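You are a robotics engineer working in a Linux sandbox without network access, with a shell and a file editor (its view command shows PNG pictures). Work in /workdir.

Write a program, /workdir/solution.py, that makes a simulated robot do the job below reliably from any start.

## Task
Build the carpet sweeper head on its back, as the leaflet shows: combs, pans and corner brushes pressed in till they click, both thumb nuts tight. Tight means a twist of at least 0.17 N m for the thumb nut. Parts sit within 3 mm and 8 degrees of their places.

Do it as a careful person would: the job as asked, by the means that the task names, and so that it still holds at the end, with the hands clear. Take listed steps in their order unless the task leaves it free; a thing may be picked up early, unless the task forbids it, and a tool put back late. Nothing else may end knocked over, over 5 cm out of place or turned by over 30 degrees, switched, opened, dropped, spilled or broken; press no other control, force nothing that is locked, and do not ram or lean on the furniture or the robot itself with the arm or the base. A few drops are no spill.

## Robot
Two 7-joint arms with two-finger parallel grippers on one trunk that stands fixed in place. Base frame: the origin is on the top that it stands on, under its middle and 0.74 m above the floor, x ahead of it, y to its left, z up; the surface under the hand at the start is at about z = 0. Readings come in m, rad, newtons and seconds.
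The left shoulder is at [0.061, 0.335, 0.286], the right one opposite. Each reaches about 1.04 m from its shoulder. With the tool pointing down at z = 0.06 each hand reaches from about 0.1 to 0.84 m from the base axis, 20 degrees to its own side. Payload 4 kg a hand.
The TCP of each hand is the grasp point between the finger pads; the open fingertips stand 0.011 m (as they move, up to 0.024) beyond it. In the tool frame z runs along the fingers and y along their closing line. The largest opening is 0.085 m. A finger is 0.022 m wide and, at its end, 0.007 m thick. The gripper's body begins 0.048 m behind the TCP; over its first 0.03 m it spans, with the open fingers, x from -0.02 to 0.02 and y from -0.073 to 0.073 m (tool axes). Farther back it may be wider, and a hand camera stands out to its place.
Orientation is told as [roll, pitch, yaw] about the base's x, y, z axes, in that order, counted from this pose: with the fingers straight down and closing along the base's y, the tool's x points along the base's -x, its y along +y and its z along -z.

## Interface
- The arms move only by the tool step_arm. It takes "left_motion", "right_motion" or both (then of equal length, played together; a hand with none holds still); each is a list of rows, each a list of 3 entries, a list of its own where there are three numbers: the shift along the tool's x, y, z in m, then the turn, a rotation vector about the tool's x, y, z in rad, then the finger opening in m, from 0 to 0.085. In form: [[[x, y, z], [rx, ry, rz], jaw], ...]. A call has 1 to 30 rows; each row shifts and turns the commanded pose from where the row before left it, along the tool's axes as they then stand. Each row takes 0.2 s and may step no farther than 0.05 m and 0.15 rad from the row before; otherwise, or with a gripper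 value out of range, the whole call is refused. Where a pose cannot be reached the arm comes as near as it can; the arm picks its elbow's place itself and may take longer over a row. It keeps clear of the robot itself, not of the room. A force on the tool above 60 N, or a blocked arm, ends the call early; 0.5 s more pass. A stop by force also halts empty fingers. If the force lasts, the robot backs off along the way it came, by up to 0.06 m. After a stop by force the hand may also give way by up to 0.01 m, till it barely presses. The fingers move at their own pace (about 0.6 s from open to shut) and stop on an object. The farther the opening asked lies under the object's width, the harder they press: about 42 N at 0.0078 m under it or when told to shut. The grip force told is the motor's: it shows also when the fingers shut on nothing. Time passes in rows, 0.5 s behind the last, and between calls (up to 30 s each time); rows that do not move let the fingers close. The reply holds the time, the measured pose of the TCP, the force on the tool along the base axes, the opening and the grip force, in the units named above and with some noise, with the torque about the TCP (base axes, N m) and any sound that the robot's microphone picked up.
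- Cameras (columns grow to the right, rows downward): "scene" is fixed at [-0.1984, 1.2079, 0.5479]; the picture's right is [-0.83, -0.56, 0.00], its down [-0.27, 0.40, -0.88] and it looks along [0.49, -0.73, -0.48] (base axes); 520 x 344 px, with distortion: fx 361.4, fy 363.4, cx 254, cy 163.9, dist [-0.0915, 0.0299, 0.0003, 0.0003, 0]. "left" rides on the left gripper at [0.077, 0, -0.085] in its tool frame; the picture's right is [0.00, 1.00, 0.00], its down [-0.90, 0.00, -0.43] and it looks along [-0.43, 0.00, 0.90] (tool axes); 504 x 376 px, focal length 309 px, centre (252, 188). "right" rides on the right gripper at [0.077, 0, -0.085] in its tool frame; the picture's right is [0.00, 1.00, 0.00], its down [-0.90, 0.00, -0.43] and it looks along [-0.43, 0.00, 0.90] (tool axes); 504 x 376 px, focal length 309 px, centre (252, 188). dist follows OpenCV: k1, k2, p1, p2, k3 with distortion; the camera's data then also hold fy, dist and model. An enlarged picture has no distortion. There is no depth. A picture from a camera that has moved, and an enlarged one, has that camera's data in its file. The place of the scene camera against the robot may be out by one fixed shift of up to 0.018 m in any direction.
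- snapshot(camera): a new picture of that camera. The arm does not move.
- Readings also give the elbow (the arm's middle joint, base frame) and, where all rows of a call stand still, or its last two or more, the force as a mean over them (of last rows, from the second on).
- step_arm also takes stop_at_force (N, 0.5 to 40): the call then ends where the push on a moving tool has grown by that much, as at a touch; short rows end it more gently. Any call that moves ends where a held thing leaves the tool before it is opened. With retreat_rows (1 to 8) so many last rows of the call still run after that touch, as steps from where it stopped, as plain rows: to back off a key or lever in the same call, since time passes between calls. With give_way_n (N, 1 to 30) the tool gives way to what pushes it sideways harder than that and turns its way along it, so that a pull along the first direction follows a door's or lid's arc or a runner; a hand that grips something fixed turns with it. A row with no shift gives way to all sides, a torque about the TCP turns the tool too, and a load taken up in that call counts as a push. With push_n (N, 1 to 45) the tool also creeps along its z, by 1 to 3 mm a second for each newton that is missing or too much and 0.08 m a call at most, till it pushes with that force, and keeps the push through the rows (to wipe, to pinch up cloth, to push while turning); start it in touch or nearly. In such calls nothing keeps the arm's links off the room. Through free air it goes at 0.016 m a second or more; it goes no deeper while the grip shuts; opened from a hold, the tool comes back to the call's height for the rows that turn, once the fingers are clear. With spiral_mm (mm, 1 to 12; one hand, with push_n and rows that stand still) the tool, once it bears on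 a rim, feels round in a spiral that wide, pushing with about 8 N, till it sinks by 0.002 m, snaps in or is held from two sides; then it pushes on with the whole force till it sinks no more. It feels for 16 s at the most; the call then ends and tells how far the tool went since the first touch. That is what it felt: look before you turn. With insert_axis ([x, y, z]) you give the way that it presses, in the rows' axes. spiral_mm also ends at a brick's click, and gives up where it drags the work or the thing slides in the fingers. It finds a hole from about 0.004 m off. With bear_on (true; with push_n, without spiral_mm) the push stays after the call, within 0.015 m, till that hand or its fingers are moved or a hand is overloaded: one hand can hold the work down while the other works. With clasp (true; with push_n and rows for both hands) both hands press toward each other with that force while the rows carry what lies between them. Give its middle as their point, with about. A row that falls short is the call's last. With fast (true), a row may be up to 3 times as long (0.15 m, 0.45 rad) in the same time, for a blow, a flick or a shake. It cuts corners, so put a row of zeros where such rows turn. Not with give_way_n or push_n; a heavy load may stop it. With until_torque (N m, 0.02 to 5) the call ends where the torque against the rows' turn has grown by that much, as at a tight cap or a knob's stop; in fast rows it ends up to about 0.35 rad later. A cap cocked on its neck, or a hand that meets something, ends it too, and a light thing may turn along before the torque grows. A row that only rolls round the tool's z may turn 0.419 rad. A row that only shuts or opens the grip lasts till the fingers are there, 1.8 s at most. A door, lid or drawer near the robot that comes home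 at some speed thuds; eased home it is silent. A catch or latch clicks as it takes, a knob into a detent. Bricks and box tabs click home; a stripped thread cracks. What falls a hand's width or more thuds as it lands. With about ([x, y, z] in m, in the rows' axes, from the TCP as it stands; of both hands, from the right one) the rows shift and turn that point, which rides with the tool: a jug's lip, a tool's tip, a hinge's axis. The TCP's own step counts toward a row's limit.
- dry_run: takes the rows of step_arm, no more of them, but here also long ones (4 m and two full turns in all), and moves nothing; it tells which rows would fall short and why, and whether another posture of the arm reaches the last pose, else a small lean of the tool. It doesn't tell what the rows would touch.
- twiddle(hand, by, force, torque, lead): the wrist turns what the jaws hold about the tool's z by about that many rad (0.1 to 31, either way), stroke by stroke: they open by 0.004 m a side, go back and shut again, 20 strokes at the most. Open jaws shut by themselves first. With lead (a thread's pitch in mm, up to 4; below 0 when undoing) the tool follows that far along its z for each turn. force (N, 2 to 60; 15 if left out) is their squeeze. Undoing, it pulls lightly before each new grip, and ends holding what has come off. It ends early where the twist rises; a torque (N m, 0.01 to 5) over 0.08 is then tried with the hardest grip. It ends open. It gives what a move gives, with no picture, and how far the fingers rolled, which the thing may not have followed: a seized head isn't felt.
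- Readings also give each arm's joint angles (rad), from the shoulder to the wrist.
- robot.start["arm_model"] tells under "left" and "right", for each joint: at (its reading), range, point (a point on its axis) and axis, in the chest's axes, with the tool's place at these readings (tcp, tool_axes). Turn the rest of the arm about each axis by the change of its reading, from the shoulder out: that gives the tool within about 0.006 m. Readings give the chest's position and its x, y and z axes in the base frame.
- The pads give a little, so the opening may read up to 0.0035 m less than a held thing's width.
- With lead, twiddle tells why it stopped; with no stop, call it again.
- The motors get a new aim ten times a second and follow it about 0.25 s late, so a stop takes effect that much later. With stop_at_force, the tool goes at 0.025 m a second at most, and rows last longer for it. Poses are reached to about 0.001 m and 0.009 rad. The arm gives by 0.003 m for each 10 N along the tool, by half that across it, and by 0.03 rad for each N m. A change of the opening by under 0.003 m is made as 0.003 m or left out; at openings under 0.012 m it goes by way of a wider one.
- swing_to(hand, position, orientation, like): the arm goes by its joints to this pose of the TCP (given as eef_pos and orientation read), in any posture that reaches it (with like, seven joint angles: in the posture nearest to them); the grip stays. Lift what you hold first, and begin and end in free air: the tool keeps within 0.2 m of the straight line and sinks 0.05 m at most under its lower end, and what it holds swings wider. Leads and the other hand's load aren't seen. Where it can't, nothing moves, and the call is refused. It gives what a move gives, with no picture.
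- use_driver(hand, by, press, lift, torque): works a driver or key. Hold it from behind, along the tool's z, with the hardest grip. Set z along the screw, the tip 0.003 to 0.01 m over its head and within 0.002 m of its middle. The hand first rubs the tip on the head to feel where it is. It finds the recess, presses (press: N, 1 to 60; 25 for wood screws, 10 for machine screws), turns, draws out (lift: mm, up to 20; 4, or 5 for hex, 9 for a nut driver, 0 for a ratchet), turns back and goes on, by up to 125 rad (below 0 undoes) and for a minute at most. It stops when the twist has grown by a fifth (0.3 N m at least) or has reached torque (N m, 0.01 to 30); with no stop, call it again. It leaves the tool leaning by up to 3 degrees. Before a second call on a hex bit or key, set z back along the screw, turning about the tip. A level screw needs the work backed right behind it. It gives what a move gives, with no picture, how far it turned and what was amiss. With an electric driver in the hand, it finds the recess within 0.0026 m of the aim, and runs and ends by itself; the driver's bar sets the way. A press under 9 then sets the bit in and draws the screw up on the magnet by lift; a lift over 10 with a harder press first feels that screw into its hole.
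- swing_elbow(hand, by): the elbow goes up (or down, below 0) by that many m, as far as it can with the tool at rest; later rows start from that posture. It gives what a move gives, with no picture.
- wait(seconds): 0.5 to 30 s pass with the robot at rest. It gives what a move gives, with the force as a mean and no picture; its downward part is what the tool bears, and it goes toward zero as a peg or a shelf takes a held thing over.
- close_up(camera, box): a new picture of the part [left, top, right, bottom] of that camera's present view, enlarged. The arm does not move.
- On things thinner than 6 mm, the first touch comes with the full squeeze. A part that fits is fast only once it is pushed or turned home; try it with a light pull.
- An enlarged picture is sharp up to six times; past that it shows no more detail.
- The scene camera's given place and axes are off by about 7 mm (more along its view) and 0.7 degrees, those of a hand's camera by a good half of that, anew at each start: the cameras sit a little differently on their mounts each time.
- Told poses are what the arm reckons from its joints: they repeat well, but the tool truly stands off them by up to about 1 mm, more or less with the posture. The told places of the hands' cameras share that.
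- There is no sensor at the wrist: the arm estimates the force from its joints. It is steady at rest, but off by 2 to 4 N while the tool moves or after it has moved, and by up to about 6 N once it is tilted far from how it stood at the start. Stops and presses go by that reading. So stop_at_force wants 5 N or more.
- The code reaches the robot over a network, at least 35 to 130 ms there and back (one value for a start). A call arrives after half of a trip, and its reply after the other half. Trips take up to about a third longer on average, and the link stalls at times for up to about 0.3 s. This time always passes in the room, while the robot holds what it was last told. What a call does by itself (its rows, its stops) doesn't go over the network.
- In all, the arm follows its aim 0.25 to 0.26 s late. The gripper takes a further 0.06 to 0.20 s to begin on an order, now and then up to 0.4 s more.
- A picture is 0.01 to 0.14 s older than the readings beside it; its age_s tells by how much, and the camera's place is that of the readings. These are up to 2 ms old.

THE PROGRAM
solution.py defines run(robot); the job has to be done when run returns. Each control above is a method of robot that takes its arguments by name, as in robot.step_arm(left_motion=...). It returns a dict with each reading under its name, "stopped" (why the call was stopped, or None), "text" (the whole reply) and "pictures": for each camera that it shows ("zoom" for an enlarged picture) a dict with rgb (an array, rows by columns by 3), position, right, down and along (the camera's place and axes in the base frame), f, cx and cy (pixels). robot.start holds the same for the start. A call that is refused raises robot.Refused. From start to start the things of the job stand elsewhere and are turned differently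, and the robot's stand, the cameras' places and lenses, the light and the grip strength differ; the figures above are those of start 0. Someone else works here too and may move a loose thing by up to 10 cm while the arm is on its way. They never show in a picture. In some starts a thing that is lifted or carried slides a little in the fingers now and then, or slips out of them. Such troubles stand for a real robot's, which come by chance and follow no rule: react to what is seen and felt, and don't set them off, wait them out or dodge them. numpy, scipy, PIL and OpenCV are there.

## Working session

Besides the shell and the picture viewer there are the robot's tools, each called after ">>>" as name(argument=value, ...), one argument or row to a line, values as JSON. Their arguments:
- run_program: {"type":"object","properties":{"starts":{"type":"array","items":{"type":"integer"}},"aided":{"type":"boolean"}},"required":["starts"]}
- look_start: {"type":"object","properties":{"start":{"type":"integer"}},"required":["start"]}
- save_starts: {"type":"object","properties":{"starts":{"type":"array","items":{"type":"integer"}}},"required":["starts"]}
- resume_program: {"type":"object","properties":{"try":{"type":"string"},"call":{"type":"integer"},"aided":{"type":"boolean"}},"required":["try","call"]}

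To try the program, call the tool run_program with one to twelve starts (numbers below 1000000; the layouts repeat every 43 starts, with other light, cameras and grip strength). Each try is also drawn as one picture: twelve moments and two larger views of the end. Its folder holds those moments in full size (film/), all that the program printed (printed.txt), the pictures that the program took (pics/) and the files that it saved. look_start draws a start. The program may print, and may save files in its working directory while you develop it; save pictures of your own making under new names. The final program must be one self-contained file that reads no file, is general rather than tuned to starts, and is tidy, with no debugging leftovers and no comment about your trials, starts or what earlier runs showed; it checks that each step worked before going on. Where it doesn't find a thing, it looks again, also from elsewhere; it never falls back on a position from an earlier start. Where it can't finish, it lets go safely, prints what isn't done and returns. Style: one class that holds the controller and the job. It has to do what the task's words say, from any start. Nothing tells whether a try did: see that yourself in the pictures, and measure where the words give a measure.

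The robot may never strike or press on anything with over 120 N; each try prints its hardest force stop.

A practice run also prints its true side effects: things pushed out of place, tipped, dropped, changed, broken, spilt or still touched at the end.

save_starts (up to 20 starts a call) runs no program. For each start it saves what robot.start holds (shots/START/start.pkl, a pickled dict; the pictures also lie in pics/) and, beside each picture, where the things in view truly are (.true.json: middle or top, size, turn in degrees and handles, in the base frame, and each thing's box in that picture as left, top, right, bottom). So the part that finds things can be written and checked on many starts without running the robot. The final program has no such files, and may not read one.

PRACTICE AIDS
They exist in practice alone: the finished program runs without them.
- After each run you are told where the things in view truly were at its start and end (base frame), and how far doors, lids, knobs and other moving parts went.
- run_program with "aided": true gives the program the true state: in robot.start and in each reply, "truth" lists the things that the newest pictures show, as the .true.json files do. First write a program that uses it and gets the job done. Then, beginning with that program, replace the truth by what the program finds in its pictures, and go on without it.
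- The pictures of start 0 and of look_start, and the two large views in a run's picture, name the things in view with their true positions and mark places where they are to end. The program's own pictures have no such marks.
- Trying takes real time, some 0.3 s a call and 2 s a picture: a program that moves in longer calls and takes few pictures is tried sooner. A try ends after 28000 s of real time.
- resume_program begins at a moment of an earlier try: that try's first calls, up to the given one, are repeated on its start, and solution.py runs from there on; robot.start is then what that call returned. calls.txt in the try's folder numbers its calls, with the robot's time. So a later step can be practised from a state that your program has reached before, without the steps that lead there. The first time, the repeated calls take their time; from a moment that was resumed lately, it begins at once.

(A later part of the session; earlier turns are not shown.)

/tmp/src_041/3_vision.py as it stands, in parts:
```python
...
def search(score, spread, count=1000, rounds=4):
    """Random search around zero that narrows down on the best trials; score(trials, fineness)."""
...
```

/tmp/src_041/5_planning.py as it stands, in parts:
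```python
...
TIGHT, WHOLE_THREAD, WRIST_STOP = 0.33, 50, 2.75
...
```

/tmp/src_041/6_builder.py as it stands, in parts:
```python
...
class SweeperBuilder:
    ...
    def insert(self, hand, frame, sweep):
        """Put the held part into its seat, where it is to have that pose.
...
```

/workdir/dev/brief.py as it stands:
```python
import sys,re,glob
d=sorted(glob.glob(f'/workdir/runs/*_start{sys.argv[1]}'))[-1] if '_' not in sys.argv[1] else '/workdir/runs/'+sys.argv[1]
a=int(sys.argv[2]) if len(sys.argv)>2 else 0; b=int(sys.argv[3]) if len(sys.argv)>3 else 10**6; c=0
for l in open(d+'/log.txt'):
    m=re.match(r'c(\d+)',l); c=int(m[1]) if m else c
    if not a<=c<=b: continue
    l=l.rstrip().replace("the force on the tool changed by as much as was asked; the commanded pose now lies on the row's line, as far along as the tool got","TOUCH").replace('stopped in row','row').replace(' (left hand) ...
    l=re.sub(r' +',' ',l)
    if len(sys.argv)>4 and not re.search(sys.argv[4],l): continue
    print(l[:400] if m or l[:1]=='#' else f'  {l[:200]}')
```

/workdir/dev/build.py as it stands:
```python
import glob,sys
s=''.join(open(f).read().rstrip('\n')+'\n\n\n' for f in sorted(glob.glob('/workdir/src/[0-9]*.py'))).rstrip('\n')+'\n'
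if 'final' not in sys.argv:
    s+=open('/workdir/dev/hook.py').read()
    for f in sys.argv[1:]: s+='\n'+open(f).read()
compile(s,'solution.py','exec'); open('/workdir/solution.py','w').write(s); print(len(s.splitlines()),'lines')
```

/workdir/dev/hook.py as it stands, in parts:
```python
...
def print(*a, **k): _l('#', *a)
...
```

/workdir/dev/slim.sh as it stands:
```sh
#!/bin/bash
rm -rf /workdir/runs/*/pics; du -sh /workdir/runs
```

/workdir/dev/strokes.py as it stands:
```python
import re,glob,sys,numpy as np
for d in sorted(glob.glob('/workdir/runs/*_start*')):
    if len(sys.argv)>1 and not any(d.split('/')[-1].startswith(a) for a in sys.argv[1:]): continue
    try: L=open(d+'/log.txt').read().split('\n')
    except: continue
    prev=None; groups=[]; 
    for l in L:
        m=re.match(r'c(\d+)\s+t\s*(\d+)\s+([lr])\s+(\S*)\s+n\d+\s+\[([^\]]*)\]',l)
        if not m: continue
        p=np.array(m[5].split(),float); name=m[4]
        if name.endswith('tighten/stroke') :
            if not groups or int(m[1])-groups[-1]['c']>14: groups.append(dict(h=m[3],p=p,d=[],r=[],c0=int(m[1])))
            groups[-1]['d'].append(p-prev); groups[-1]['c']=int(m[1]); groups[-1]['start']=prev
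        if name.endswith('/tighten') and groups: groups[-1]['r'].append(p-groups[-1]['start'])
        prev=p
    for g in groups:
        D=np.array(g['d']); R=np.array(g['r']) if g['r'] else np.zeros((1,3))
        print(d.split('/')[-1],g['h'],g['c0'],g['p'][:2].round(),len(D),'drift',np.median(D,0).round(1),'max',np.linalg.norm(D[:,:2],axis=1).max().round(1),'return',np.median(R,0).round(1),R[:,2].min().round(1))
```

```bash
cd /workdir; bash dev/slim.sh; python3 dev/trs.py 041 | cut -c1-220; python3 dev/strokes.py 041; grep -h -A1 "view.*turn_back" runs/041_*/log.txt | grep -o "q[01]\.[0-9]*" | sort | uniq -c | head -12
```

```text
2.3G	/workdir/runs
== 041_start100
 ok ok ok ok ok ok ok ok ok ok ok | v72 c407 fingers did not shut on guard ok ok ok ok ok ok ok
== 041_start101
 ok ok ok ok ok ok ok ok ok ok ok ok ok ok | v128 c810 brush is not seen as it was gripped | v129 c825 brush is not in its place F[v131-134 table 0.00 ?] ok ok ok ok
== 041_start103
 ok ok ok ok ok ok ok ok ok ok ok ok ok ok ok ok ok ok
== 041_start122
 ok ok ok ok ok ok ok ok ok ok ok ok | v82 c479 fingers did not shut on nut | v83 c487 nut is not in its place F[v85-88 table 1.00 e1 z5] ok ok ok ok ok ok
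== 041_start86
 ok ok ok ok ok ok ok ok ok ok ok ok ok ok | v134 c849 brush is not in its place F[v136-139 table 1.00 e1 z10] ok ok ok ok
== 041_start87
 ok ok ok ok ok ok ok ok ok ok | v68 c388 guard is not in its place F[v70-73 table 1.00 e0 z4] ok ok ok ok ok ok ok | v151 c946 brush is not seen between fingers ok
== 041_start88
 ok ok ok ok ok ok ok ok ok ok ok ok ok ok ok ok ok | v146 c968 brush is not in its place F[v148-151 table 1.00 ?] ok
== 041_start89
 ok ok | v22 c129 pan is not in its place F[v24-27 table 1.00 e1 z20] ok ok ok ok ok ok ok | v69 c373 fingers met something at roller ok | v79 c425 guard slipped out of left hand F[v81-84 table 1.00 e1 z4] ok ok ok ok ok
== 041_start90
 ok ok ok ok ok ok | v43 c262 wheel slipped out of left hand F[v45-48 prop 0.01 e1 z14] ok ok ok | v72 c412 roller slipped out of left hand F[v74-78 prop -0.41 e1 z32]+ F[v83-88 table 1.00 e1 z21] ok ok ok | v109 c590 nu
== 041_start92
 ok ok ok ok ok ok ok ok ok ok ok ok ok ok ok ok ok ok
== 041_start94
 ok ok ok ok ok ok ok ok ok ok ok | v74 c424 guard is not in its place F[v76-79 table 1.00 e0 z4] ok ok ok ok ok ok ok
== 041_start98
 ok ok ok ok ok ok ok ok ok ok ok ok ok ok ok ok ok ok
041_start100 r 465 [ 300. -215.] 19 drift [-0.1  0.1 -0.4] max 1.7 return [0. 0. 0.] 0.0
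041_start100 r 642 [ 295. -418.] 19 drift [ 0.1  0.  -0.6] max 1.7 return [0. 0. 0.] 0.0
041_start101 l 460 [311. 127.] 19 drift [-0.1  0.2 -0.6] max 1.2 return [0. 0. 0.] 0.0
041_start101 l 639 [314. 327.] 19 drift [-0.1  0.6 -0.7] max 2.0 return [0. 0. 0.] 0.0
041_start103 r 448 [257. 166.] 21 drift [-0.8  0.5 -0.8] max 3.6 return [0. 0. 0.] 0.0
041_start103 l 647 [308. 367.] 19 drift [-0.3  0.5 -0.6] max 2.4 return [0. 0. 0.] 0.0
041_start122 r 545 [242. 130.] 19 drift [-0.5  0.2 -0.7] max 1.9 return [0. 0. 0.] 0.0
041_start122 r 719 [237. 327.] 20 drift [ 0.6  0.6 -0.8] max 3.2 return [0. 0. 0.] 0.0
041_start86 l 487 [310. 583.] 19 drift [ 0.2 -0.1 -0.7] max 3.4 return [0. 0. 0.] 0.0
041_start86 l 692 [108. 567.] 19 drift [-0.4  0.1 -0.8] max 2.2 return [0. 0. 0.] 0.0
041_start87 r 496 [266.  62.] 19 drift [ 1.  -0.3 -0.9] max 2.9 return [0. 0. 0.] 0.0
041_start87 r 675 [266. 258.] 19 drift [-0.5  1.1 -1.5] max 2.6 return [0. 0. 0.] 0.0
041_start88 r 496 [256. 340.] 18 drift [-0.   1.  -1.1] max 2.3 return [0. 0. 0.] 0.0
041_start88 r 698 [268. 146.] 19 drift [ 0.3  0.1 -1. ] max 2.4 return [0. 0. 0.] 0.0
041_start89 l 521 [282. 512.] 19 drift [ 0.1  0.1 -0.4] max 1.4 return [0. 0. 0.] 0.0
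041_start89 l 727 [270. 712.] 18 drift [ 0.6 -0.2 -0.9] max 2.9 return [0. 0. 0.] 0.0
041_start90 l 639 [264. 136.] 18 drift [-0.1 -0.1 -0.7] max 2.2 return [0. 0. 0.] 0.0
041_start90 r 818 [269. 333.] 23 drift [-0.4  1.1 -0.8] max 3.3 return [0. 0. 0.] 0.0
041_start92 r 434 [333. 166.] 21 drift [-0.3  0.2 -0.8] max 1.7 return [0. 0. 0.] 0.0
041_start92 l 646 [326. 366.] 19 drift [-0.1  0.2 -0.5] max 2.5 return [0. 0. 0.] 0.0
041_start94 r 507 [315. 174.] 19 drift [ 0.6  0.  -0.8] max 2.2 return [0. 0. 0.] 0.0
041_start94 l 696 [303. 375.] 22 drift [-0.1  0.1 -0.9] max 3.4 return [0. 0. 0.] 0.0
041_start98 r 464 [297.  54.] 18 drift [ 1.2 -0.4 -0.8] max 3.0 return [0. 0. 0.] 0.0
041_start98 r 631 [272. 252.] 19 drift [-0.1  0.5 -0.9] max 2.8 return [0. 0. 0.] 0.0
      2 q0.72
      2 q0.73
      6 q0.75
      2 q0.76
      6 q0.77
      6 q0.78
     15 q0.79
     20 q0.80
     18 q0.81
     23 q0.82
     36 q0.83
     23 q0.84
```

```bash
cd /workdir; python3 - <<'E'
import re,glob
for d in sorted(glob.glob('runs/041_*')):
    seq=[];last=0
    for l in open(d+'/log.txt'):
        m=re.match(r'c(\d+) .*tighten/stroke n(\d+)',l)
        if m:
            if int(m[1])-last>20: seq.append('|')
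            last=int(m[1]); r=re.search(r'row (\d+)',l); seq.append(f'{r[1]}/{m[2]}' if r else '.')
    print(d[-8:],' '.join(seq).replace('. ','.'))
E
```

```text
start100 | ................5/27 12/25 3/25 | ................3/27 6/25 7/25
start101 | ................6/27 5/25 15/25 | ................3/27 6/25 6/25
start103 | .10/27 ........8/27 .......18/27 2/25 7/25 | ................11/27 3/25 3/25
start122 | ................6/27 3/25 13/25 | .........18/27 .......5/27 12/25 13/25
_start86 | ................4/27 8/25 8/25 | ................3/27 5/25 5/25
_start87 | ................3/27 6/25 6/25 | ................2/27 4/25 5/25
_start88 | ...............26/27 4/25 5/25 | ................3/27 4/25 4/25
_start89 | ................3/27 5/25 5/25 | ...............26/27 3/25 25/25
_start90 | ...............27/27 5/25 4/25 | ...5/27 4/25 ......27/27 ....5/27 ...21/27 5/25 5/25
_start92 | ........23/27 ....3/27 ....11/27 4/25 4/25 | ................2/27 4/25 4/25
_start94 | ................3/27 6/25 6/25 | ............3/27 .5/27 ....9/27 3/25 2/25
_start98 | ...............27/27 2/25 8/25 | ................3/27 7/25 7/25
```

View /workdir/runs/041_start90/film.png

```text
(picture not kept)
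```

```bash
cd /workdir; python3 - <<'E'
import re,glob
for d in sorted(glob.glob('runs/041_*')):
    g=[int(x) for x in re.findall(r'tighten/stroke n\d+.* g(\d+)',open(d+'/log.txt').read())]
    print(d[-8:],min(g),max(g))
E
python3 dev/brief.py 041_start90 835 870 | cut -c1-170 | sed 's/insert\///; s/tighten\///' | grep -v "view"; python3 dev/brief.py 041_start89 838 865 | cut -c1-170 | sed 's/insert\///; s/tighten\///' | grep -v "view"
```

```text
start100 44 46
start101 50 51
start103 47 49
start122 60 61
_start86 49 50
_start87 47 48
_start88 50 51
_start89 57 58
_start90 55 56
_start92 50 52
_start94 47 48
_start98 55 56
c835 t1519 r stroke/bear n4 [269.9 333.1 79.8] F [-0.91, 0.25, 8.12] o23.3 g56
c836 t1520 r turn_back/set_jaw n2 [269.9 333. 79.7] F [-0.85, -0.12, 2.17] o31.8 g0
c837 t1525 r turn_back n19 [270.4 331.6 88.5] F [0.1, 2.7, 0.6] o31.8 g0
   fit nut q0.87 [-0.4 -0.6 -0.6] [-0. -0.1 0. ]
c839 t1526 r turn_back/settle n2 [269.4 332.3 81.1] F [-0.3, 3.1, 2.4] o31.8 g0
c840 t1527 r turn_back/shut/set_jaw n2 [269.2 332.6 81. ] F [-0.39, 3.69, 2.2] o23.3 g56
c841 t1529 r stroke/bear n4 [269.2 332.6 81. ] F [-1.61, -0.22, 10.26] o23.3 g56
c842 t1531 r stroke n27 [269.2 333. 80.7] F [-1.8, -0.2, 3.3] o23.3 g55 row 5: the torque grew by the amount asked
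c843 t1532 r stroke/bear n4 [269.2 333. 80.7] F [-1.95, -0.35, 2.84] o23.3 g55
c844 t1533 r turn_back/set_jaw n2 [269.2 333. 80.7] F [-1.94, -0.35, 2.6] o31.8 g0
c845 t1535 r turn_back n5 [269.4 331.8 93.2] F [-1.2, -0.7, -0.2] o31.8 g0
   fit nut q0.86 [-0.9 -0.2 0.2] [-0.1 -0.1 -0. ]
c847 t1536 r turn_back/settle n2 [270. 332.9 81.3] F [-0.6, 1.6, 0.9] o31.8 g0
c848 t1538 r turn_back/shut/set_jaw n2 [269.8 332.8 81.1] F [-0.73, 1.51, 1.11] o24.8 g56
c849 t1539 r stroke/bear n4 [269.8 332.8 81.1] F [-1.75, -1.89, 8.91] o24.8 g55
c850 t1540 r stroke n25 [269.7 333.4 81. ] F [-0.1, 0.7, 1.6] o24.8 g56 row 4: the torque grew by the amount asked
c851 t1542 r stroke/bear n4 [269.7 333.4 81. ] F [-0.28, 1.05, 1.5] o24.8 g55
c852 t1543 r turn_back/set_jaw n2 [269.7 333.4 81. ] F [-0.11, 0.67, 1.38] o31.4 g0
c853 t1544 r turn_back n3 [270.2 332.3 93.6] F [-0.3, 1.9, 0.4] o31.4 g0
   fit nut q0.89 [ 0.6 0.7 -0.1] [-0.1 -0.1 0. ]
c855 t1545 r turn_back/settle n2 [268.9 332.6 80.7] F [-1.2, 1.9, 1.1] o31.4 g0
c856 t1547 r turn_back/shut/set_jaw n2 [269. 333. 80.8] F [-0.5, 2.76, 1.24] o24.8 g56
c857 t1548 r stroke/bear n4 [269. 333. 80.8] F [-1.77, -1.39, 9.11] o24.8 g56
c858 t1555 r stroke n25 [268.6 333.1 80.3] F [-3.4, -2.0, 14.1] o24.8 g56
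c859 t1556 r stroke/bear n4 [268.6 333.1 80.3] F [-1.9, 2.35, 6.39] o24.8 g56
c860 t1558 r turn_back/set_jaw n2 [269.4 332. 77.1] F [0.25, 2.15, 3.28] o31.4 g0
c861 t1560 r turn_back n9 [269.1 332.7 92.4] F [0.9, 1.4, 1.2] o31.4 g0
   fit nut q0.85 [-0.3 -0.1 -0.3] [-0.1 -0.1 -0. ]
c863 t1562 r turn_back/settle n2 [269.4 332.9 81.3] F [-0.5, 1.9, 2.8] o31.4 g0
c864 t1563 r turn_back/shut/set_jaw n2 [269.4 332.9 81.2] F [-0.23, 1.77, 2.87] o24.8 g56
c865 t1564 r stroke/bear n4 [269.5 332.9 81.2] F [-1.05, -1.66, 10.71] o24.8 g56
c866 t1570 r stroke n27 [269.8 334.8 79.6] F [-2.8, 1.5, 14.0] o23.3 g56
c867 t1572 r stroke/bear n4 [269.8 334.6 79.6] F [-1.99, 3.69, 8.42] o23.3 g56
c868 t1574 r turn_back/set_jaw n2 [269.8 334.6 79.5] F [-1.65, 2.84, 2.82] o31.8 g0
c869 t1578 r turn_back n19 [269.4 331.3 87.3] F [-1.6, 1.4, 1.7] o31.8 g0
   fit nut q0.83 [ 0.2 1.1 -0.5] [-0.1 -0.1 -0. ]
c838 t1508 l turn_back/shut/set_jaw n2 [269.2 713.2 81.3] F [-0.08, -0.2, 0.99] o23.0 g58
c839 t1510 l stroke/bear n4 [269.3 713.2 81.3] F [-1.66, -3.51, 13.62] o23.0 g58
c840 t1516 l stroke n27 [269.9 713.2 80.4] F [1.5, -5.4, 13.3] o23.0 g58
c841 t1517 l stroke/bear n4 [269.8 713.2 80.4] F [2.92, -0.84, 3.45] o23.0 g58
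c842 t1518 l turn_back/set_jaw n2 [269.1 712.8 78.7] F [1.55, -0.88, 1.42] o32.0 g0
c843 t1523 l turn_back n19 [269.6 712.8 92.7] F [-0.5, -1.3, 0.6] o32.0 g0
   fit nut q0.82 [-0.3 0.2 -0.3] [-0.1 -0.1 -0. ]
c845 t1524 l turn_back/settle n2 [268.1 713. 80.4] F [-0.8, -1.0, 0.7] o32.0 g0
c846 t1526 l turn_back/shut/set_jaw n2 [268.4 713.4 80.8] F [-0.48, -0.08, 0.97] o23.0 g57
c847 t1527 l stroke/bear n4 [268.4 713.4 80.8] F [-2.48, -1.43, 13.24] o23.0 g58
c848 t1533 l stroke n27 [268.9 712.4 80. ] F [-0.8, -1.9, 2.5] o23.0 g57 row 26: the torque grew by the amount asked
c849 t1534 l stroke/bear n4 [269.5 712.8 79.9] F [-0.85, -2.53, 2.33] o23.0 g58
c850 t1536 l turn_back/set_jaw n2 [269.5 712.9 79.9] F [0.62, -1.92, 1.34] o32.0 g0
c851 t1540 l turn_back n17 [270.3 712.7 93.7] F [-0.6, -0.9, 0.8] o32.0 g0
   fit nut q0.81 [-0.3 -0.4 -0.6] [-0.1 -0.1 0. ]
c853 t1541 l turn_back/settle n2 [268.8 713.1 80.8] F [-0.1, -1.5, 0.8] o32.0 g0
c854 t1542 l turn_back/shut/set_jaw n2 [268.7 712.9 80.7] F [-0.21, -1.77, 1.4] o24.6 g58
c855 t1544 l stroke/bear n4 [268.7 712.9 80.7] F [-1.98, -5.1, 14.03] o24.6 g58
c856 t1545 l stroke n25 [268.6 712.9 80.7] F [0.2, -1.4, 2.2] o24.6 g58 row 3: the torque grew by the amount asked
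c857 t1546 l stroke/bear n4 [268.6 712.8 80.7] F [0.67, -1.09, 2.28] o24.6 g58
c858 t1547 l turn_back/set_jaw n2 [268.6 712.9 80.7] F [0.94, -1.04, 1.82] o32.0 g0
c859 t1549 l turn_back n3 [269. 712.9 93.4] F [0.5, -0.5, 1.1] o32.0 g0
   fit nut q0.80 [ 0. -0.1 -0. ] [-0.1 -0.2 -0. ]
c861 t1550 l turn_back/settle n2 [269.5 712.4 80.4] F [-1.0, -1.6, 0.2] o32.0 g0
c862 t1551 l turn_back/shut/set_jaw n2 [269.1 712.6 81.3] F [-1.03, -1.85, 0.46] o24.2 g57
c863 t1552 l stroke/bear n4 [269.1 712.6 81.2] F [-2.64, -5.29, 13.36] o24.2 g58
c864 t1560 l stroke n25 [268.6 714.3 77.4] F [-0.5, -1.5, 1.1] o23.0 g58 row 25: the torque grew by the amount asked
c865 t1561 l stroke/bear n4 [268.9 714.4 77.4] F [-0.13, -1.7, 0.93] o23.0 g58
```

```bash
cd /workdir; cat > /tmp/e.py <<'E'
import sys; sys.path.insert(0,'dev'); from ed import sub
sub(6,
'''"""Run the held nut down its stud until it bears the torque thrice in a row."""''',
'''"""Run the held nut down its stud until it bears the torque thrice in a row, or more often if that is early."""''',
"while turned < WHOLE_THREAD and stops < 3:","while turned < 1.4 * THREAD and stops < (3 if turned > THREAD else 5):")
sub(5,"TIGHT, WHOLE_THREAD, WRIST_STOP = 0.33, 50, 2.75","TIGHT, THREAD, WRIST_STOP = 0.33, 36, 2.75")
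E
python3 /tmp/e.py; for s in 86 88 92 94 98 100 103 122; do rm -rf runs/041_start$s; done; rm -rf runs/038_* runs/039_* runs/040_*; python3 dev/build.py dev/x_log.py; rm -rf /tmp/src_042; cp -r src /tmp/src_042; du -sh .
```

```text
2218 lines
662M	.
```

>>> run_program(
  starts=[104,105,108,109,110,111,112,113,114,115,116,117],
  aided=true,
)

```text
start 104: the program ran to its end; ended at 1697 s after 958 calls; force stops 0; side effects: none; picture: runs/042_start104/film.png
truly, at the start (base frame, m): sweeper housing middle [0.308, 0.246, 0.03], turned -80.0 degrees; brush roller middle [0.115, 0.548, 0.028], turned -80.0 degrees; wheel guard middle [0.373, 0.004, 0.004], turned -86.0 degrees; brush roller middle [0.186, 0.561, 0.028], turned -80.0 degrees; wheel guard middle [0.385, -0.083, 0.004], turned -83.0 degrees; sweeper wheel middle [0.238, 0.038, 0.03], turned -91.0 degrees; sweeper wheel middle [0.237, -0.014, 0.03], turned -91.0 degrees; sweeper wheel middle [0.236, -0.066, 0.03], turned -91.0 degrees; sweeper wheel middle [0.234, -0.118, 0.03], turned -91.0 degrees; brush comb middle [0.464, 0.349, 0.019], turned -92.0 degrees; dust pan middle [0.276, 0.599, 0.02], turned -92.0 degrees; thumb nut middle [0.539, -0.106, 0.005], turned -8.0 degrees; brush comb middle [0.474, 0.141, 0.019], turned -89.0 degrees; dust pan middle [0.39, 0.54, 0.02], turned -91.0 degrees; thumb nut middle [0.309, -0.222, 0.005], turned 63.0 degrees; corner brush middle [0.385, -0.249, 0.01], turned -88.0 degrees
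truly, at the end (base frame, m): sweeper housing middle [0.316, 0.257, 0.03], turned -70.0 degrees; brush roller middle [0.337, 0.265, 0.04], turned 110.0 degrees; wheel guard middle [0.35, 0.164, 0.048], turned -70.0 degrees; brush roller middle [0.295, 0.25, 0.04], turned 110.0 degrees; wheel guard middle [0.282, 0.352, 0.048], turned -70.0 degrees; sweeper wheel middle [0.302, 0.145, 0.04], turned -70.0 degrees; sweeper wheel middle [0.233, 0.333, 0.04], turned -70.0 degrees; sweeper wheel middle [0.33, 0.369, 0.04], turned -70.0 degrees; sweeper wheel middle [0.4, 0.181, 0.04], turned -70.0 degrees; brush comb middle [0.361, 0.274, 0.023], turned -70.0 degrees; dust pan middle [0.245, 0.231, 0.024], turned -70.0 degrees; thumb nut middle [0.282, 0.351, 0.057], turned 162.0 degrees; brush comb middle [0.272, 0.241, 0.023], turned -70.0 degrees; dust pan middle [0.387, 0.284, 0.024], turned -70.0 degrees; thumb nut middle [0.351, 0.164, 0.057], turned -114.0 degrees; corner brush middle [0.438, 0.158, 0.054], turned -35.0 degrees
# The sweeper head is built.
 real 2838

start 105: the program ran to its end; ended at 1818 s after 994 calls; force stops 0; side effects: none; picture: runs/042_start105/film.png
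truly, at the start (base frame, m): sweeper housing middle [0.271, 0.139, 0.03], turned 179.0 degrees; brush roller middle [0.18, 0.435, 0.028], turned -86.0 degrees; wheel guard middle [0.395, -0.058, 0.004], turned -95.0 degrees; brush roller middle [0.252, 0.44, 0.028], turned -86.0 degrees; wheel guard middle [0.356, -0.127, 0.004], turned -81.0 degrees; sweeper wheel middle [0.13, -0.068, 0.03], turned -61.0 degrees; sweeper wheel middle [0.155, -0.114, 0.03], turned -61.0 degrees; sweeper wheel middle [0.18, -0.159, 0.03], turned -61.0 degrees; sweeper wheel middle [0.205, -0.205, 0.03], turned -61.0 degrees; brush comb middle [0.296, 0.304, 0.005], turned 176.0 degrees; dust pan middle [0.356, 0.443, 0.02], turned 109.0 degrees; thumb nut middle [0.264, -0.038, 0.005], turned 2.0 degrees; brush comb middle [0.466, 0.083, 0.019], turned -85.0 degrees; dust pan middle [0.531, 0.496, 0.02], turned -41.0 degrees; thumb nut middle [0.448, -0.195, 0.005], turned 135.0 degrees; corner brush middle [0.585, -0.098, 0.01], turned 141.0 degrees
truly, at the end (base frame, m): sweeper housing middle [0.267, 0.138, 0.03], turned 179.0 degrees; brush roller middle [0.266, 0.116, 0.04], turned 179.0 degrees; wheel guard middle [0.167, 0.139, 0.048], turned -1.0 degrees; brush roller middle [0.267, 0.161, 0.04], turned 179.0 degrees; wheel guard middle [0.366, 0.137, 0.048], turned 179.0 degrees; sweeper wheel middle [0.167, 0.191, 0.04], turned -1.0 degrees; sweeper wheel middle [0.167, 0.087, 0.04], turned -1.0 degrees; sweeper wheel middle [0.368, 0.189, 0.04], turned 179.0 degrees; sweeper wheel middle [0.366, 0.085, 0.04], turned -180.0 degrees; brush comb middle [0.266, 0.091, 0.023], turned -1.0 degrees; dust pan middle [0.268, 0.214, 0.024], turned -1.0 degrees; thumb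 nut middle [0.367, 0.137, 0.057], turned 65.0 degrees; brush comb middle [0.267, 0.185, 0.023], turned 179.0 degrees; dust pan middle [0.266, 0.062, 0.024], turned 179.0 degrees; thumb nut middle [0.167, 0.139, 0.057], turned 0.0 degrees; corner brush middle [0.133, 0.22, 0.054], turned -117.0 degrees
# The sweeper head is built.
 real 2839

start 108: the program ran to its end; ended at 1909 s after 1070 calls; force stops 0; side effects: none; picture: runs/042_start108/film.png
truly, at the start (base frame, m): sweeper housing middle [0.31, 0.2, 0.03], turned -90.0 degrees; brush roller middle [0.216, 0.513, 0.028], turned -97.0 degrees; wheel guard middle [0.401, -0.033, 0.004], turned -89.0 degrees; brush roller middle [0.287, 0.504, 0.028], turned -97.0 degrees; wheel guard middle [0.355, -0.085, 0.004], turned -93.0 degrees; sweeper wheel middle [0.137, 0.0, 0.03], turned -60.0 degrees; sweeper wheel middle [0.163, -0.045, 0.03], turned -60.0 degrees; sweeper wheel middle [0.189, -0.09, 0.03], turned -60.0 degrees; sweeper wheel middle [0.214, -0.136, 0.03], turned -60.0 degrees; brush comb middle [0.452, 0.306, 0.005], turned -103.0 degrees; dust pan middle [0.383, 0.518, 0.02], turned -83.0 degrees; thumb nut middle [0.467, -0.163, 0.005], turned -98.0 degrees; brush comb middle [0.475, 0.086, 0.019], turned -104.0 degrees; dust pan middle [0.519, 0.517, 0.02], turned -76.0 degrees; thumb nut middle [0.312, -0.188, 0.005], turned -67.0 degrees; corner brush middle [0.627, -0.065, 0.01], turned 147.0 degrees
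truly, at the end (base frame, m): sweeper housing middle [0.3, 0.205, 0.03], turned -89.0 degrees; brush roller middle [0.322, 0.205, 0.04], turned 91.0 degrees; wheel guard middle [0.299, 0.305, 0.048], turned -90.0 degrees; brush roller middle [0.278, 0.205, 0.04], turned 91.0 degrees; wheel guard middle [0.301, 0.104, 0.048], turned -90.0 degrees; sweeper wheel middle [0.25, 0.103, 0.04], turned -89.0 degrees; sweeper wheel middle [0.353, 0.104, 0.04], turned 91.0 degrees; sweeper wheel middle [0.246, 0.304, 0.04], turned -89.0 degrees; sweeper wheel middle [0.35, 0.305, 0.04], turned 91.0 degrees; brush comb middle [0.253, 0.204, 0.023], turned 91.0 degrees; dust pan middle [0.224, 0.204, 0.024], turned -90.0 degrees; thumb nut middle [0.299, 0.305, 0.057], turned 18.0 degrees; brush comb middle [0.347, 0.205, 0.023], turned -89.0 degrees; dust pan middle [0.376, 0.205, 0.024], turned -89.0 degrees; thumb nut middle [0.301, 0.105, 0.057], turned 54.0 degrees; corner brush middle [0.218, 0.339, 0.054], turned 12.0 degrees
# Trouble: the nut is not in its place.
# FOUND nut v105-108 table zrow [0. 0. 1.] ([0.0, 0.0, 0.0], 0.005, 0)
# Trouble: the brush slipped out of the right hand.
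# FOUND brush v153-156 table zrow [ 0. -0. -1.] None
# Trouble: the brush is not seen between the fingers.
# The sweeper head is built.
 real 2949

start 109: the program ran to its end; ended at 1656 s after 927 calls; force stops 0; side effects: none; picture: runs/042_start109/film.png
truly, at the start (base frame, m): sweeper housing middle [0.263, 0.197, 0.03], turned 96.0 degrees; brush roller middle [0.208, 0.476, 0.028], turned -65.0 degrees; wheel guard middle [0.364, -0.057, 0.004], turned -92.0 degrees; brush roller middle [0.274, 0.506, 0.028], turned -65.0 degrees; wheel guard middle [0.435, -0.163, 0.004], turned -126.0 degrees; sweeper wheel middle [0.211, -0.018, 0.03], turned -84.0 degrees; sweeper wheel middle [0.217, -0.07, 0.03], turned -84.0 degrees; sweeper wheel middle [0.222, -0.122, 0.03], turned -84.0 degrees; sweeper wheel middle [0.227, -0.174, 0.03], turned -84.0 degrees; brush comb middle [0.421, 0.333, 0.019], turned -92.0 degrees; dust pan middle [0.396, 0.532, 0.02], turned -84.0 degrees; thumb nut middle [0.222, -0.238, 0.005], turned -152.0 degrees; brush comb middle [0.428, 0.143, 0.019], turned -84.0 degrees; dust pan middle [0.579, 0.529, 0.02], turned 1.0 degrees; corner brush middle [0.359, -0.277, 0.01], turned -105.0 degrees; corner brush middle [0.125, -0.077, 0.01], turned -76.0 degrees
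truly, at the end (base frame, m): sweeper housing middle [0.255, 0.191, 0.03], turned 96.0 degrees; brush roller middle [0.233, 0.189, 0.04], turned 96.0 degrees; wheel guard middle [0.246, 0.291, 0.048], turned -84.0 degrees; brush roller middle [0.278, 0.194, 0.04], turned 96.0 degrees; wheel guard middle [0.266, 0.092, 0.048], turned -84.0 degrees; sweeper wheel middle [0.194, 0.285, 0.04], turned -84.0 degrees; sweeper wheel middle [0.297, 0.296, 0.04], turned -84.0 degrees; brush comb middle [0.302, 0.196, 0.023], turned 96.0 degrees; dust pan middle [0.331, 0.198, 0.024], turned -84.0 degrees; thumb nut middle [0.245, 0.29, 0.057], turned 31.0 degrees; corner brush middle [0.162, 0.317, 0.054], turned -100.0 degrees; corner brush middle [0.321, 0.333, 0.054], turned 44.0 degrees; corner brush middle [0.189, 0.048, 0.054], turned 64.0 degrees; soap pump middle [0.345, 0.756, 0.062], turned -90.0 degrees; soap pump middle [0.345, 0.824, 0.062], turned -90.0 degrees; hand wash carton middle [0.333, -0.695, 0.05], turned -90.0 degrees
# The sweeper head is built.
 real 2773

start 110: the program ran to its end; ended at 1833 s after 1075 calls; force stops 0; side effects: none; picture: runs/042_start110/film.png
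truly, at the start (base frame, m): sweeper housing middle [0.242, -0.03, 0.03], turned -12.0 degrees; brush roller middle [0.214, 0.263, 0.028], turned -89.0 degrees; wheel guard middle [0.599, -0.537, 0.004], turned -8.0 degrees; wheel guard middle [0.427, -0.32, 0.004], turned 118.0 degrees; sweeper wheel middle [0.217, -0.23, 0.03], turned -90.0 degrees; sweeper wheel middle [0.217, -0.282, 0.03], turned -90.0 degrees; sweeper wheel middle [0.217, -0.334, 0.03], turned -90.0 degrees; sweeper wheel middle [0.216, -0.386, 0.03], turned -90.0 degrees; brush comb middle [0.451, 0.059, 0.019], turned -98.0 degrees; dust pan middle [0.374, 0.234, 0.02], turned 95.0 degrees; thumb nut middle [0.551, -0.331, 0.005], turned -174.0 degrees; brush comb middle [0.443, -0.165, 0.019], turned -91.0 degrees; dust pan middle [0.511, 0.339, 0.02], turned 74.0 degrees; thumb nut middle [0.412, -0.491, 0.005], turned -78.0 degrees; corner brush middle [0.086, -0.47, 0.01], turned -125.0 degrees; corner brush middle [0.402, -0.426, 0.01], turned 41.0 degrees
truly, at the end (base frame, m): sweeper housing middle [0.241, -0.033, 0.03], turned -13.0 degrees; brush roller middle [0.236, -0.055, 0.04], turned 167.0 degrees; wheel guard middle [0.143, -0.011, 0.048], turned 167.0 degrees; brush roller middle [0.246, -0.011, 0.04], turned -13.0 degrees; wheel guard middle [0.339, -0.055, 0.048], turned 167.0 degrees; sweeper wheel middle [0.328, -0.106, 0.04], turned 167.0 degrees; sweeper wheel middle [0.132, -0.062, 0.04], turned 168.0 degrees; sweeper wheel middle [0.155, 0.039, 0.04], turned -13.0 degrees; sweeper wheel middle [0.351, -0.004, 0.04], turned -13.0 degrees; brush comb middle [0.23, -0.079, 0.023], turned -13.0 degrees; dust pan middle [0.257, 0.041, 0.024], turned 167.0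 degrees; thumb nut middle [0.338, -0.055, 0.057], turned -44.0 degrees; brush comb middle [0.251, 0.013, 0.023], turned 167.0 degrees; dust pan middle [0.224, -0.107, 0.024], turned -13.0 degrees; corner brush middle [0.091, -0.081, 0.054], turned -62.0 degrees; corner brush middle [0.126, 0.075, 0.054], turned 93.0 degrees
# The sweeper head is built.
 real 3070

start 111: the program ran to its end; ended at 1711 s after 927 calls; force stops 0; side effects: none; picture: runs/042_start111/film.png
truly, at the start (base frame, m): sweeper housing middle [0.251, 0.21, 0.03], turned 91.0 degrees; brush roller middle [0.153, 0.503, 0.028], turned -100.0 degrees; wheel guard middle [0.326, -0.005, 0.004], turned -86.0 degrees; brush roller middle [0.224, 0.491, 0.028], turned -100.0 degrees; wheel guard middle [0.07, -0.141, 0.004], turned -142.0 degrees; brush comb middle [0.385, 0.352, 0.019], turned -90.0 degrees; dust pan middle [0.325, 0.481, 0.02], turned -95.0 degrees; thumb nut middle [0.27, -0.099, 0.005], turned 145.0 degrees; brush comb middle [0.396, 0.126, 0.019], turned -90.0 degrees; dust pan middle [0.475, 0.549, 0.02], turned 180.0 degrees; thumb nut middle [0.453, -0.278, 0.005], turned -146.0 degrees; corner brush middle [0.483, -0.114, 0.01], turned -116.0 degrees; corner brush middle [0.329, -0.274, 0.01], turned 145.0 degrees; corner brush middle [0.326, -0.15, 0.01], turned 80.0 degrees; corner brush middle [0.435, -0.203, 0.01], turned -100.0 degrees; sweeper leaflet middle [0.544, 0.273, 0.133], turned -90.0 degrees
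truly, at the end (base frame, m): sweeper housing middle [0.253, 0.209, 0.03], turned 88.0 degrees; brush roller middle [0.275, 0.208, 0.04], turned 88.0 degrees; wheel guard middle [0.256, 0.309, 0.048], turned -92.0 degrees; brush roller middle [0.23, 0.21, 0.04], turned 88.0 degrees; wheel guard middle [0.249, 0.109, 0.048], turned -92.0 degrees; sweeper wheel middle [0.197, 0.11, 0.04], turned -92.0 degrees; sweeper wheel middle [0.301, 0.108, 0.04], turned -92.0 degrees; sweeper wheel middle [0.308, 0.308, 0.04], turned -92.0 degrees; sweeper wheel middle [0.204, 0.31, 0.04], turned -92.0 degrees; brush comb middle [0.206, 0.211, 0.023], turned 88.0 degrees; dust pan middle [0.328, 0.206, 0.024], turned -92.0 degrees; thumb nut middle [0.249, 0.109, 0.057], turned -171.0 degrees; brush comb middle [0.3, 0.207, 0.023], turned -92.0 degrees; dust pan middle [0.177, 0.212, 0.024], turned 88.0 degrees; thumb nut middle [0.256, 0.309, 0.057], turned 54.0 degrees; corner brush middle [0.328, 0.071, 0.054], turned 141.0 degrees
# The sweeper head is built.
 real 2736

start 112: the program ran to its end; ended at 2582 s after 1385 calls; force stops 0; side effects: none; picture: runs/042_start112/film.png
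truly, at the start (base frame, m): sweeper housing middle [0.271, 0.04, 0.03], turned -77.0 degrees; brush roller middle [0.189, 0.365, 0.028], turned -77.0 degrees; wheel guard middle [0.31, -0.238, 0.004], turned -10.0 degrees; brush roller middle [0.259, 0.381, 0.028], turned -77.0 degrees; wheel guard middle [0.452, -0.247, 0.004], turned 97.0 degrees; sweeper wheel middle [0.241, -0.162, 0.03], turned -90.0 degrees; sweeper wheel middle [0.241, -0.214, 0.03], turned -90.0 degrees; sweeper wheel middle [0.241, -0.266, 0.03], turned -90.0 degrees; sweeper wheel middle [0.24, -0.318, 0.03], turned -90.0 degrees; brush comb middle [0.448, 0.178, 0.019], turned -82.0 degrees; dust pan middle [0.366, 0.375, 0.02], turned -73.0 degrees; thumb nut middle [0.398, -0.321, 0.005], turned -79.0 degrees; brush comb middle [0.444, -0.05, 0.005], turned 93.0 degrees; dust pan middle [0.558, 0.359, 0.02], turned -42.0 degrees; thumb nut middle [0.602, -0.281, 0.005], turned -172.0 degrees; corner brush middle [0.22, -0.434, 0.01], turned -67.0 degrees
truly, at the end (base frame, m): sweeper housing middle [0.295, 0.04, 0.03], turned -66.0 degrees; brush roller middle [0.274, 0.031, 0.04], turned 114.0 degrees; wheel guard middle [0.336, -0.051, 0.048], turned 114.0 degrees; brush roller middle [0.315, 0.048, 0.04], turned 114.0 degrees; wheel guard middle [0.253, 0.131, 0.048], turned 113.0 degrees; sweeper wheel middle [0.206, 0.11, 0.04], turned -66.0 degrees; sweeper wheel middle [0.288, -0.073, 0.04], turned -66.0 degrees; sweeper wheel middle [0.383, -0.03, 0.04], turned -66.0 degrees; sweeper wheel middle [0.301, 0.152, 0.04], turned -66.0 degrees; brush comb middle [0.337, 0.059, 0.023], turned -66.0 degrees; dust pan middle [0.226, 0.009, 0.024], turned 115.0 degrees;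 thumb nut middle [0.253, 0.131, 0.057], turned -14.0 degrees; brush comb middle [0.252, 0.021, 0.023], turned 114.0 degrees; dust pan middle [0.364, 0.071, 0.024], turned -66.0 degrees; thumb nut middle [0.336, -0.051, 0.057], turned 23.0 degrees; corner brush middle [0.166, 0.13, 0.054], turned -84.0 degrees
# Trouble: the pan slipped out of the left hand.
# FOUND pan v38-41 table zrow [0. 0. 1.] ([0.0, -0.0, -0.0], 0.02, 0)
# Trouble: the nut slipped out of the right hand.
# FOUND nut v124-127 prop zrow [0.02 0.25 0.97] ([-0.0, 0.0, 0.0], 0.008, 168)
# Trouble: the nut spins freely, as it does when upside down.
# The sweeper head is built.
 real 4147

start 113: the program ran to its end; ended at 1584 s after 907 calls; force stops 0; side effects: none; picture: runs/042_start113/film.png
truly, at the start (base frame, m): sweeper housing middle [0.319, 0.162, 0.03], turned -87.0 degrees; brush roller middle [0.175, 0.479, 0.028], turned -102.0 degrees; wheel guard middle [0.335, -0.318, 0.004], turned -8.0 degrees; brush roller middle [0.245, 0.465, 0.028], turned -102.0 degrees; wheel guard middle [0.39, -0.142, 0.004], turned -94.0 degrees; sweeper wheel middle [0.143, -0.074, 0.03], turned -68.0 degrees; sweeper wheel middle [0.162, -0.122, 0.03], turned -68.0 degrees; sweeper wheel middle [0.182, -0.17, 0.03], turned -68.0 degrees; sweeper wheel middle [0.2, -0.219, 0.03], turned -68.0 degrees; brush comb middle [0.464, 0.301, 0.019], turned -99.0 degrees; dust pan middle [0.389, 0.48, 0.02], turned -81.0 degrees; thumb nut middle [0.406, -0.041, 0.005], turned -105.0 degrees; brush comb middle [0.463, 0.07, 0.019], turned -82.0 degrees; dust pan middle [0.547, 0.553, 0.02], turned -71.0 degrees; thumb nut middle [0.319, -0.06, 0.005], turned 130.0 degrees;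 corner brush middle [0.417, -0.198, 0.01], turned 60.0 degrees
truly, at the end (base frame, m): sweeper housing middle [0.311, 0.158, 0.03], turned -88.0 degrees; brush roller middle [0.333, 0.159, 0.04], turned 93.0 degrees; wheel guard middle [0.314, 0.058, 0.048], turned 93.0 degrees; brush roller middle [0.289, 0.157, 0.04], turned 92.0 degrees; wheel guard middle [0.307, 0.258, 0.048], turned -88.0 degrees; sweeper wheel middle [0.358, 0.26, 0.04], turned -87.0 degrees; sweeper wheel middle [0.367, 0.06, 0.04], turned 92.0 degrees; sweeper wheel middle [0.263, 0.055, 0.04], turned -88.0 degrees; sweeper wheel middle [0.254, 0.256, 0.04], turned -87.0 degrees; dust pan middle [0.235, 0.155, 0.024], turned -88.0 degrees; thumb nut middle [0.307, 0.258, 0.057], turned -50.0 degrees; brush comb middle [0.264, 0.156, 0.023], turned -88.0 degrees; dust pan middle [0.386, 0.162, 0.024], turned -88.0 degrees; thumb nut middle [0.315, 0.059, 0.057], turned -80.0 degrees; corner brush middle [0.385, 0.297, 0.054], turned 166.0 degrees; corner brush middle [0.396, 0.027, 0.054], turned 152.0 degrees
# The sweeper head is built.
 real 2656

start 114: the program ran to its end; ended at 1788 s after 996 calls; force stops 0; side effects: none; picture: runs/042_start114/film.png
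truly, at the start (base frame, m): sweeper housing middle [0.31, 0.166, 0.03], turned -90.0 degrees; brush roller middle [0.177, 0.455, 0.028], turned -78.0 degrees; wheel guard middle [0.316, -0.033, 0.004], turned -79.0 degrees; brush roller middle [0.248, 0.469, 0.028], turned -78.0 degrees; wheel guard middle [0.329, -0.167, 0.004], turned 14.0 degrees; sweeper wheel middle [0.17, -0.087, 0.03], turned -87.0 degrees; sweeper wheel middle [0.172, -0.139, 0.03], turned -87.0 degrees; sweeper wheel middle [0.175, -0.191, 0.03], turned -87.0 degrees; sweeper wheel middle [0.176, -0.243, 0.03], turned -87.0 degrees; brush comb middle [0.459, 0.291, 0.005], turned 90.0 degrees; dust pan middle [0.361, 0.468, 0.02], turned 109.0 degrees; thumb nut middle [0.453, -0.314, 0.005], turned -90.0 degrees; brush comb middle [0.451, 0.03, 0.005], turned 90.0 degrees; dust pan middle [0.455, 0.516, 0.02], turned -96.0 degrees; thumb nut middle [0.474, -0.139, 0.005], turned 98.0 degrees; corner brush middle [0.433, -0.191, 0.01], turned -119.0 degrees
truly, at the end (base frame, m): sweeper housing middle [0.302, 0.163, 0.03], turned -89.0 degrees; brush roller middle [0.324, 0.163, 0.04], turned 92.0 degrees; wheel guard middle [0.3, 0.263, 0.048], turned -89.0 degrees; brush roller middle [0.28, 0.162, 0.04], turned 91.0 degrees; wheel guard middle [0.305, 0.063, 0.048], turned 92.0 degrees; sweeper wheel middle [0.247, 0.261, 0.04], turned -89.0 degrees; sweeper wheel middle [0.253, 0.061, 0.04], turned -88.0 degrees; sweeper wheel middle [0.356, 0.064, 0.04], turned -88.0 degrees; sweeper wheel middle [0.351, 0.264, 0.04], turned -89.0 degrees; brush comb middle [0.255, 0.162, 0.023], turned 92.0 degrees; dust pan middle [0.226, 0.161, 0.024], turned 91.0 degrees; thumb nut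 middle [0.304, 0.063, 0.057], turned 63.0 degrees; brush comb middle [0.349, 0.164, 0.023], turned 91.0 degrees; dust pan middle [0.378, 0.165, 0.024], turned -89.0 degrees; thumb nut middle [0.299, 0.263, 0.057], turned 157.0 degrees; corner brush middle [0.378, 0.3, 0.054], turned 31.0 degrees
# Trouble: the nut slipped out of the right hand.
# FOUND nut v108-111 table zrow [0. 0. 1.] ([0.0, -0.0, 0.0], 0.005, 0)
# The sweeper head is built.
 real 3037

start 115: the program ran to its end; ended at 1725 s after 951 calls; force stops 0; side effects: none; picture: runs/042_start115/film.png
truly, at the start (base frame, m): sweeper housing middle [0.296, 0.199, 0.03], turned -94.0 degrees; brush roller middle [0.199, 0.526, 0.028], turned -92.0 degrees; wheel guard middle [0.417, -0.016, 0.004], turned -85.0 degrees; brush roller middle [0.271, 0.523, 0.028], turned -92.0 degrees; wheel guard middle [0.453, -0.075, 0.004], turned -91.0 degrees; sweeper wheel middle [0.24, -0.05, 0.03], turned -83.0 degrees; sweeper wheel middle [0.247, -0.101, 0.03], turned -83.0 degrees; sweeper wheel middle [0.253, -0.153, 0.03], turned -83.0 degrees; sweeper wheel middle [0.258, -0.205, 0.03], turned -83.0 degrees; brush comb middle [0.434, 0.334, 0.019], turned -89.0 degrees; dust pan middle [0.365, 0.506, 0.02], turned 95.0 degrees; thumb nut middle [0.375, -0.215, 0.005], turned 172.0 degrees; brush comb middle [0.467, 0.127, 0.005], turned 92.0 degrees; dust pan middle [0.509, 0.537, 0.02], turned 76.0 degrees; thumb nut middle [0.519, -0.194, 0.005], turned 154.0 degrees; corner brush middle [0.383, -0.14, 0.01], turned -108.0 degrees
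truly, at the end (base frame, m): sweeper housing middle [0.303, 0.202, 0.03], turned -88.0 degrees; brush roller middle [0.325, 0.203, 0.04], turned 92.0 degrees; wheel guard middle [0.307, 0.103, 0.048], turned -88.0 degrees; brush roller middle [0.28, 0.201, 0.04], turned 92.0 degrees; wheel guard middle [0.299, 0.302, 0.048], turned -88.0 degrees; sweeper wheel middle [0.254, 0.1, 0.04], turned -88.0 degrees; sweeper wheel middle [0.35, 0.304, 0.04], turned -88.0 degrees; sweeper wheel middle [0.358, 0.105, 0.04], turned -88.0 degrees; sweeper wheel middle [0.246, 0.299, 0.04], turned -88.0 degrees; brush comb middle [0.35, 0.204, 0.023], turned 92.0 degrees; dust pan middle [0.227, 0.199, 0.024], turned 92.0 degrees; thumb nut middle [0.306, 0.102, 0.057], turned -24.0 degrees; brush comb middle [0.256, 0.201, 0.023], turned 92.0 degrees; dust pan middle [0.378, 0.205, 0.024], turned 92.0 degrees; thumb nut middle [0.299, 0.302, 0.057], turned -70.0 degrees; corner brush middle [0.377, 0.34, 0.054], turned 58.0 degrees
# The sweeper head is built.
 real 2674

start 116: the program ran to its end; ended at 1852 s after 1056 calls; force stops 0; side effects: none; picture: runs/042_start116/film.png
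truly, at the start (base frame, m): sweeper housing middle [0.273, 0.263, 0.03], turned -94.0 degrees; brush roller middle [0.203, 0.565, 0.028], turned -76.0 degrees; wheel guard middle [0.355, 0.006, 0.004], turned -24.0 degrees; brush roller middle [0.273, 0.582, 0.028], turned -76.0 degrees; sweeper wheel middle [0.146, 0.048, 0.03], turned -99.0 degrees; sweeper wheel middle [0.138, -0.003, 0.03], turned -99.0 degrees; sweeper wheel middle [0.13, -0.054, 0.03], turned -99.0 degrees; brush comb middle [0.436, 0.354, 0.019], turned -97.0 degrees; dust pan middle [0.379, 0.579, 0.02], turned -78.0 degrees; thumb nut middle [0.529, -0.279, 0.005], turned -153.0 degrees; brush comb middle [0.465, 0.145, 0.019], turned -90.0 degrees; dust pan middle [0.502, 0.594, 0.02], turned 113.0 degrees; thumb nut middle [0.515, -0.008, 0.005], turned 179.0 degrees; corner brush middle [0.291, -0.129, 0.01], turned -157.0 degrees; corner brush middle [0.427, -0.247, 0.01], turned 173.0 degrees; corner brush middle [0.588, -0.131, 0.01], turned 114.0 degrees
truly, at the end (base frame, m): sweeper housing middle [0.307, 0.261, 0.03], turned -84.0 degrees; brush roller middle [0.33, 0.263, 0.04], turned 96.0 degrees; wheel guard middle [0.318, 0.162, 0.048], turned -84.0 degrees; brush roller middle [0.285, 0.258, 0.04], turned 96.0 degrees; wheel guard middle [0.297, 0.36, 0.048], turned -84.0 degrees; sweeper wheel middle [0.265, 0.155, 0.04], turned -84.0 degrees; sweeper wheel middle [0.245, 0.355, 0.04], turned -84.0 degrees; sweeper wheel middle [0.369, 0.166, 0.04], turned -84.0 degrees; sweeper wheel middle [0.348, 0.365, 0.04], turned -85.0 degrees; brush comb middle [0.26, 0.256, 0.023], turned -84.0 degrees; dust pan middle [0.232, 0.253, 0.024], turned -84.0 degrees; thumb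 nut middle [0.317, 0.161, 0.057], turned -93.0 degrees; brush comb middle [0.354, 0.266, 0.023], turned -84.0 degrees; dust pan middle [0.382, 0.268, 0.024], turned 96.0 degrees; thumb nut middle [0.297, 0.36, 0.057], turned -5.0 degrees; corner brush middle [0.4, 0.135, 0.054], turned 162.0 degrees
# Trouble: the pan is not in its place.
# FOUND pan v22-25 table zrow [0. 0. 1.] ([0.0, 0.0, -0.0], 0.02, 0)
# Trouble: the wheel does not go into its seat.
# The sweeper head is built.
 real 2956

start 117: the program ran to its end; ended at 1750 s after 1020 calls; force stops 0; side effects: none; picture: runs/042_start117/film.png
truly, at the start (base frame, m): sweeper housing middle [0.325, -0.17, 0.03], turned -96.0 degrees; brush roller middle [0.293, 0.166, 0.028], turned -73.0 degrees; wheel guard middle [0.341, -0.691, 0.004], turned 50.0 degrees; wheel guard middle [0.394, -0.449, 0.004], turned -90.0 degrees; sweeper wheel middle [0.252, -0.377, 0.03], turned -92.0 degrees; sweeper wheel middle [0.251, -0.429, 0.03], turned -92.0 degrees; sweeper wheel middle [0.249, -0.481, 0.03], turned -92.0 degrees; sweeper wheel middle [0.246, -0.533, 0.03], turned -92.0 degrees; brush comb middle [0.465, -0.055, 0.019], turned -90.0 degrees; dust pan middle [0.076, 0.126, 0.02], turned -83.0 degrees; thumb nut middle [0.114, -0.54, 0.005], turned 39.0 degrees; brush comb middle [0.104, -0.162, 0.005], turned -83.0 degrees; dust pan middle [0.542, 0.203, 0.02], turned 105.0 degrees; thumb nut middle [0.111, -0.432, 0.005], turned 75.0 degrees; corner brush middle [0.33, -0.373, 0.01], turned -46.0 degrees; corner brush middle [0.508, -0.428, 0.01], turned -92.0 degrees
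truly, at the end (base frame, m): sweeper housing middle [0.322, -0.174, 0.03], turned -94.0 degrees; brush roller middle [0.299, -0.174, 0.04], turned -94.0 degrees; wheel guard middle [0.328, -0.075, 0.048], turned 87.0 degrees; brush roller middle [0.344, -0.176, 0.04], turned -94.0 degrees; wheel guard middle [0.316, -0.275, 0.048], turned -94.0 degrees; sweeper wheel middle [0.367, -0.278, 0.04], turned -94.0 degrees; sweeper wheel middle [0.379, -0.077, 0.04], turned -94.0 degrees; sweeper wheel middle [0.264, -0.271, 0.04], turned -94.0 degrees; sweeper wheel middle [0.276, -0.071, 0.04], turned -93.0 degrees; brush comb middle [0.275, -0.171, 0.023], turned -94.0 degrees; dust pan middle [0.246, -0.17, 0.024], turned -94.0 degrees; thumb nut middle [0.315, -0.274, 0.057], turned -25.0 degrees; brush comb middle [0.368, -0.177, 0.023], turned 86.0 degrees; dust pan middle [0.397, -0.179, 0.024], turned 86.0 degrees; thumb nut middle [0.328, -0.075, 0.057], turned -103.0 degrees; corner brush middle [0.233, -0.304, 0.054], turned 61.0 degrees
# Trouble: the comb can't be gripped that way.
# The sweeper head is built.
 real 2806
```

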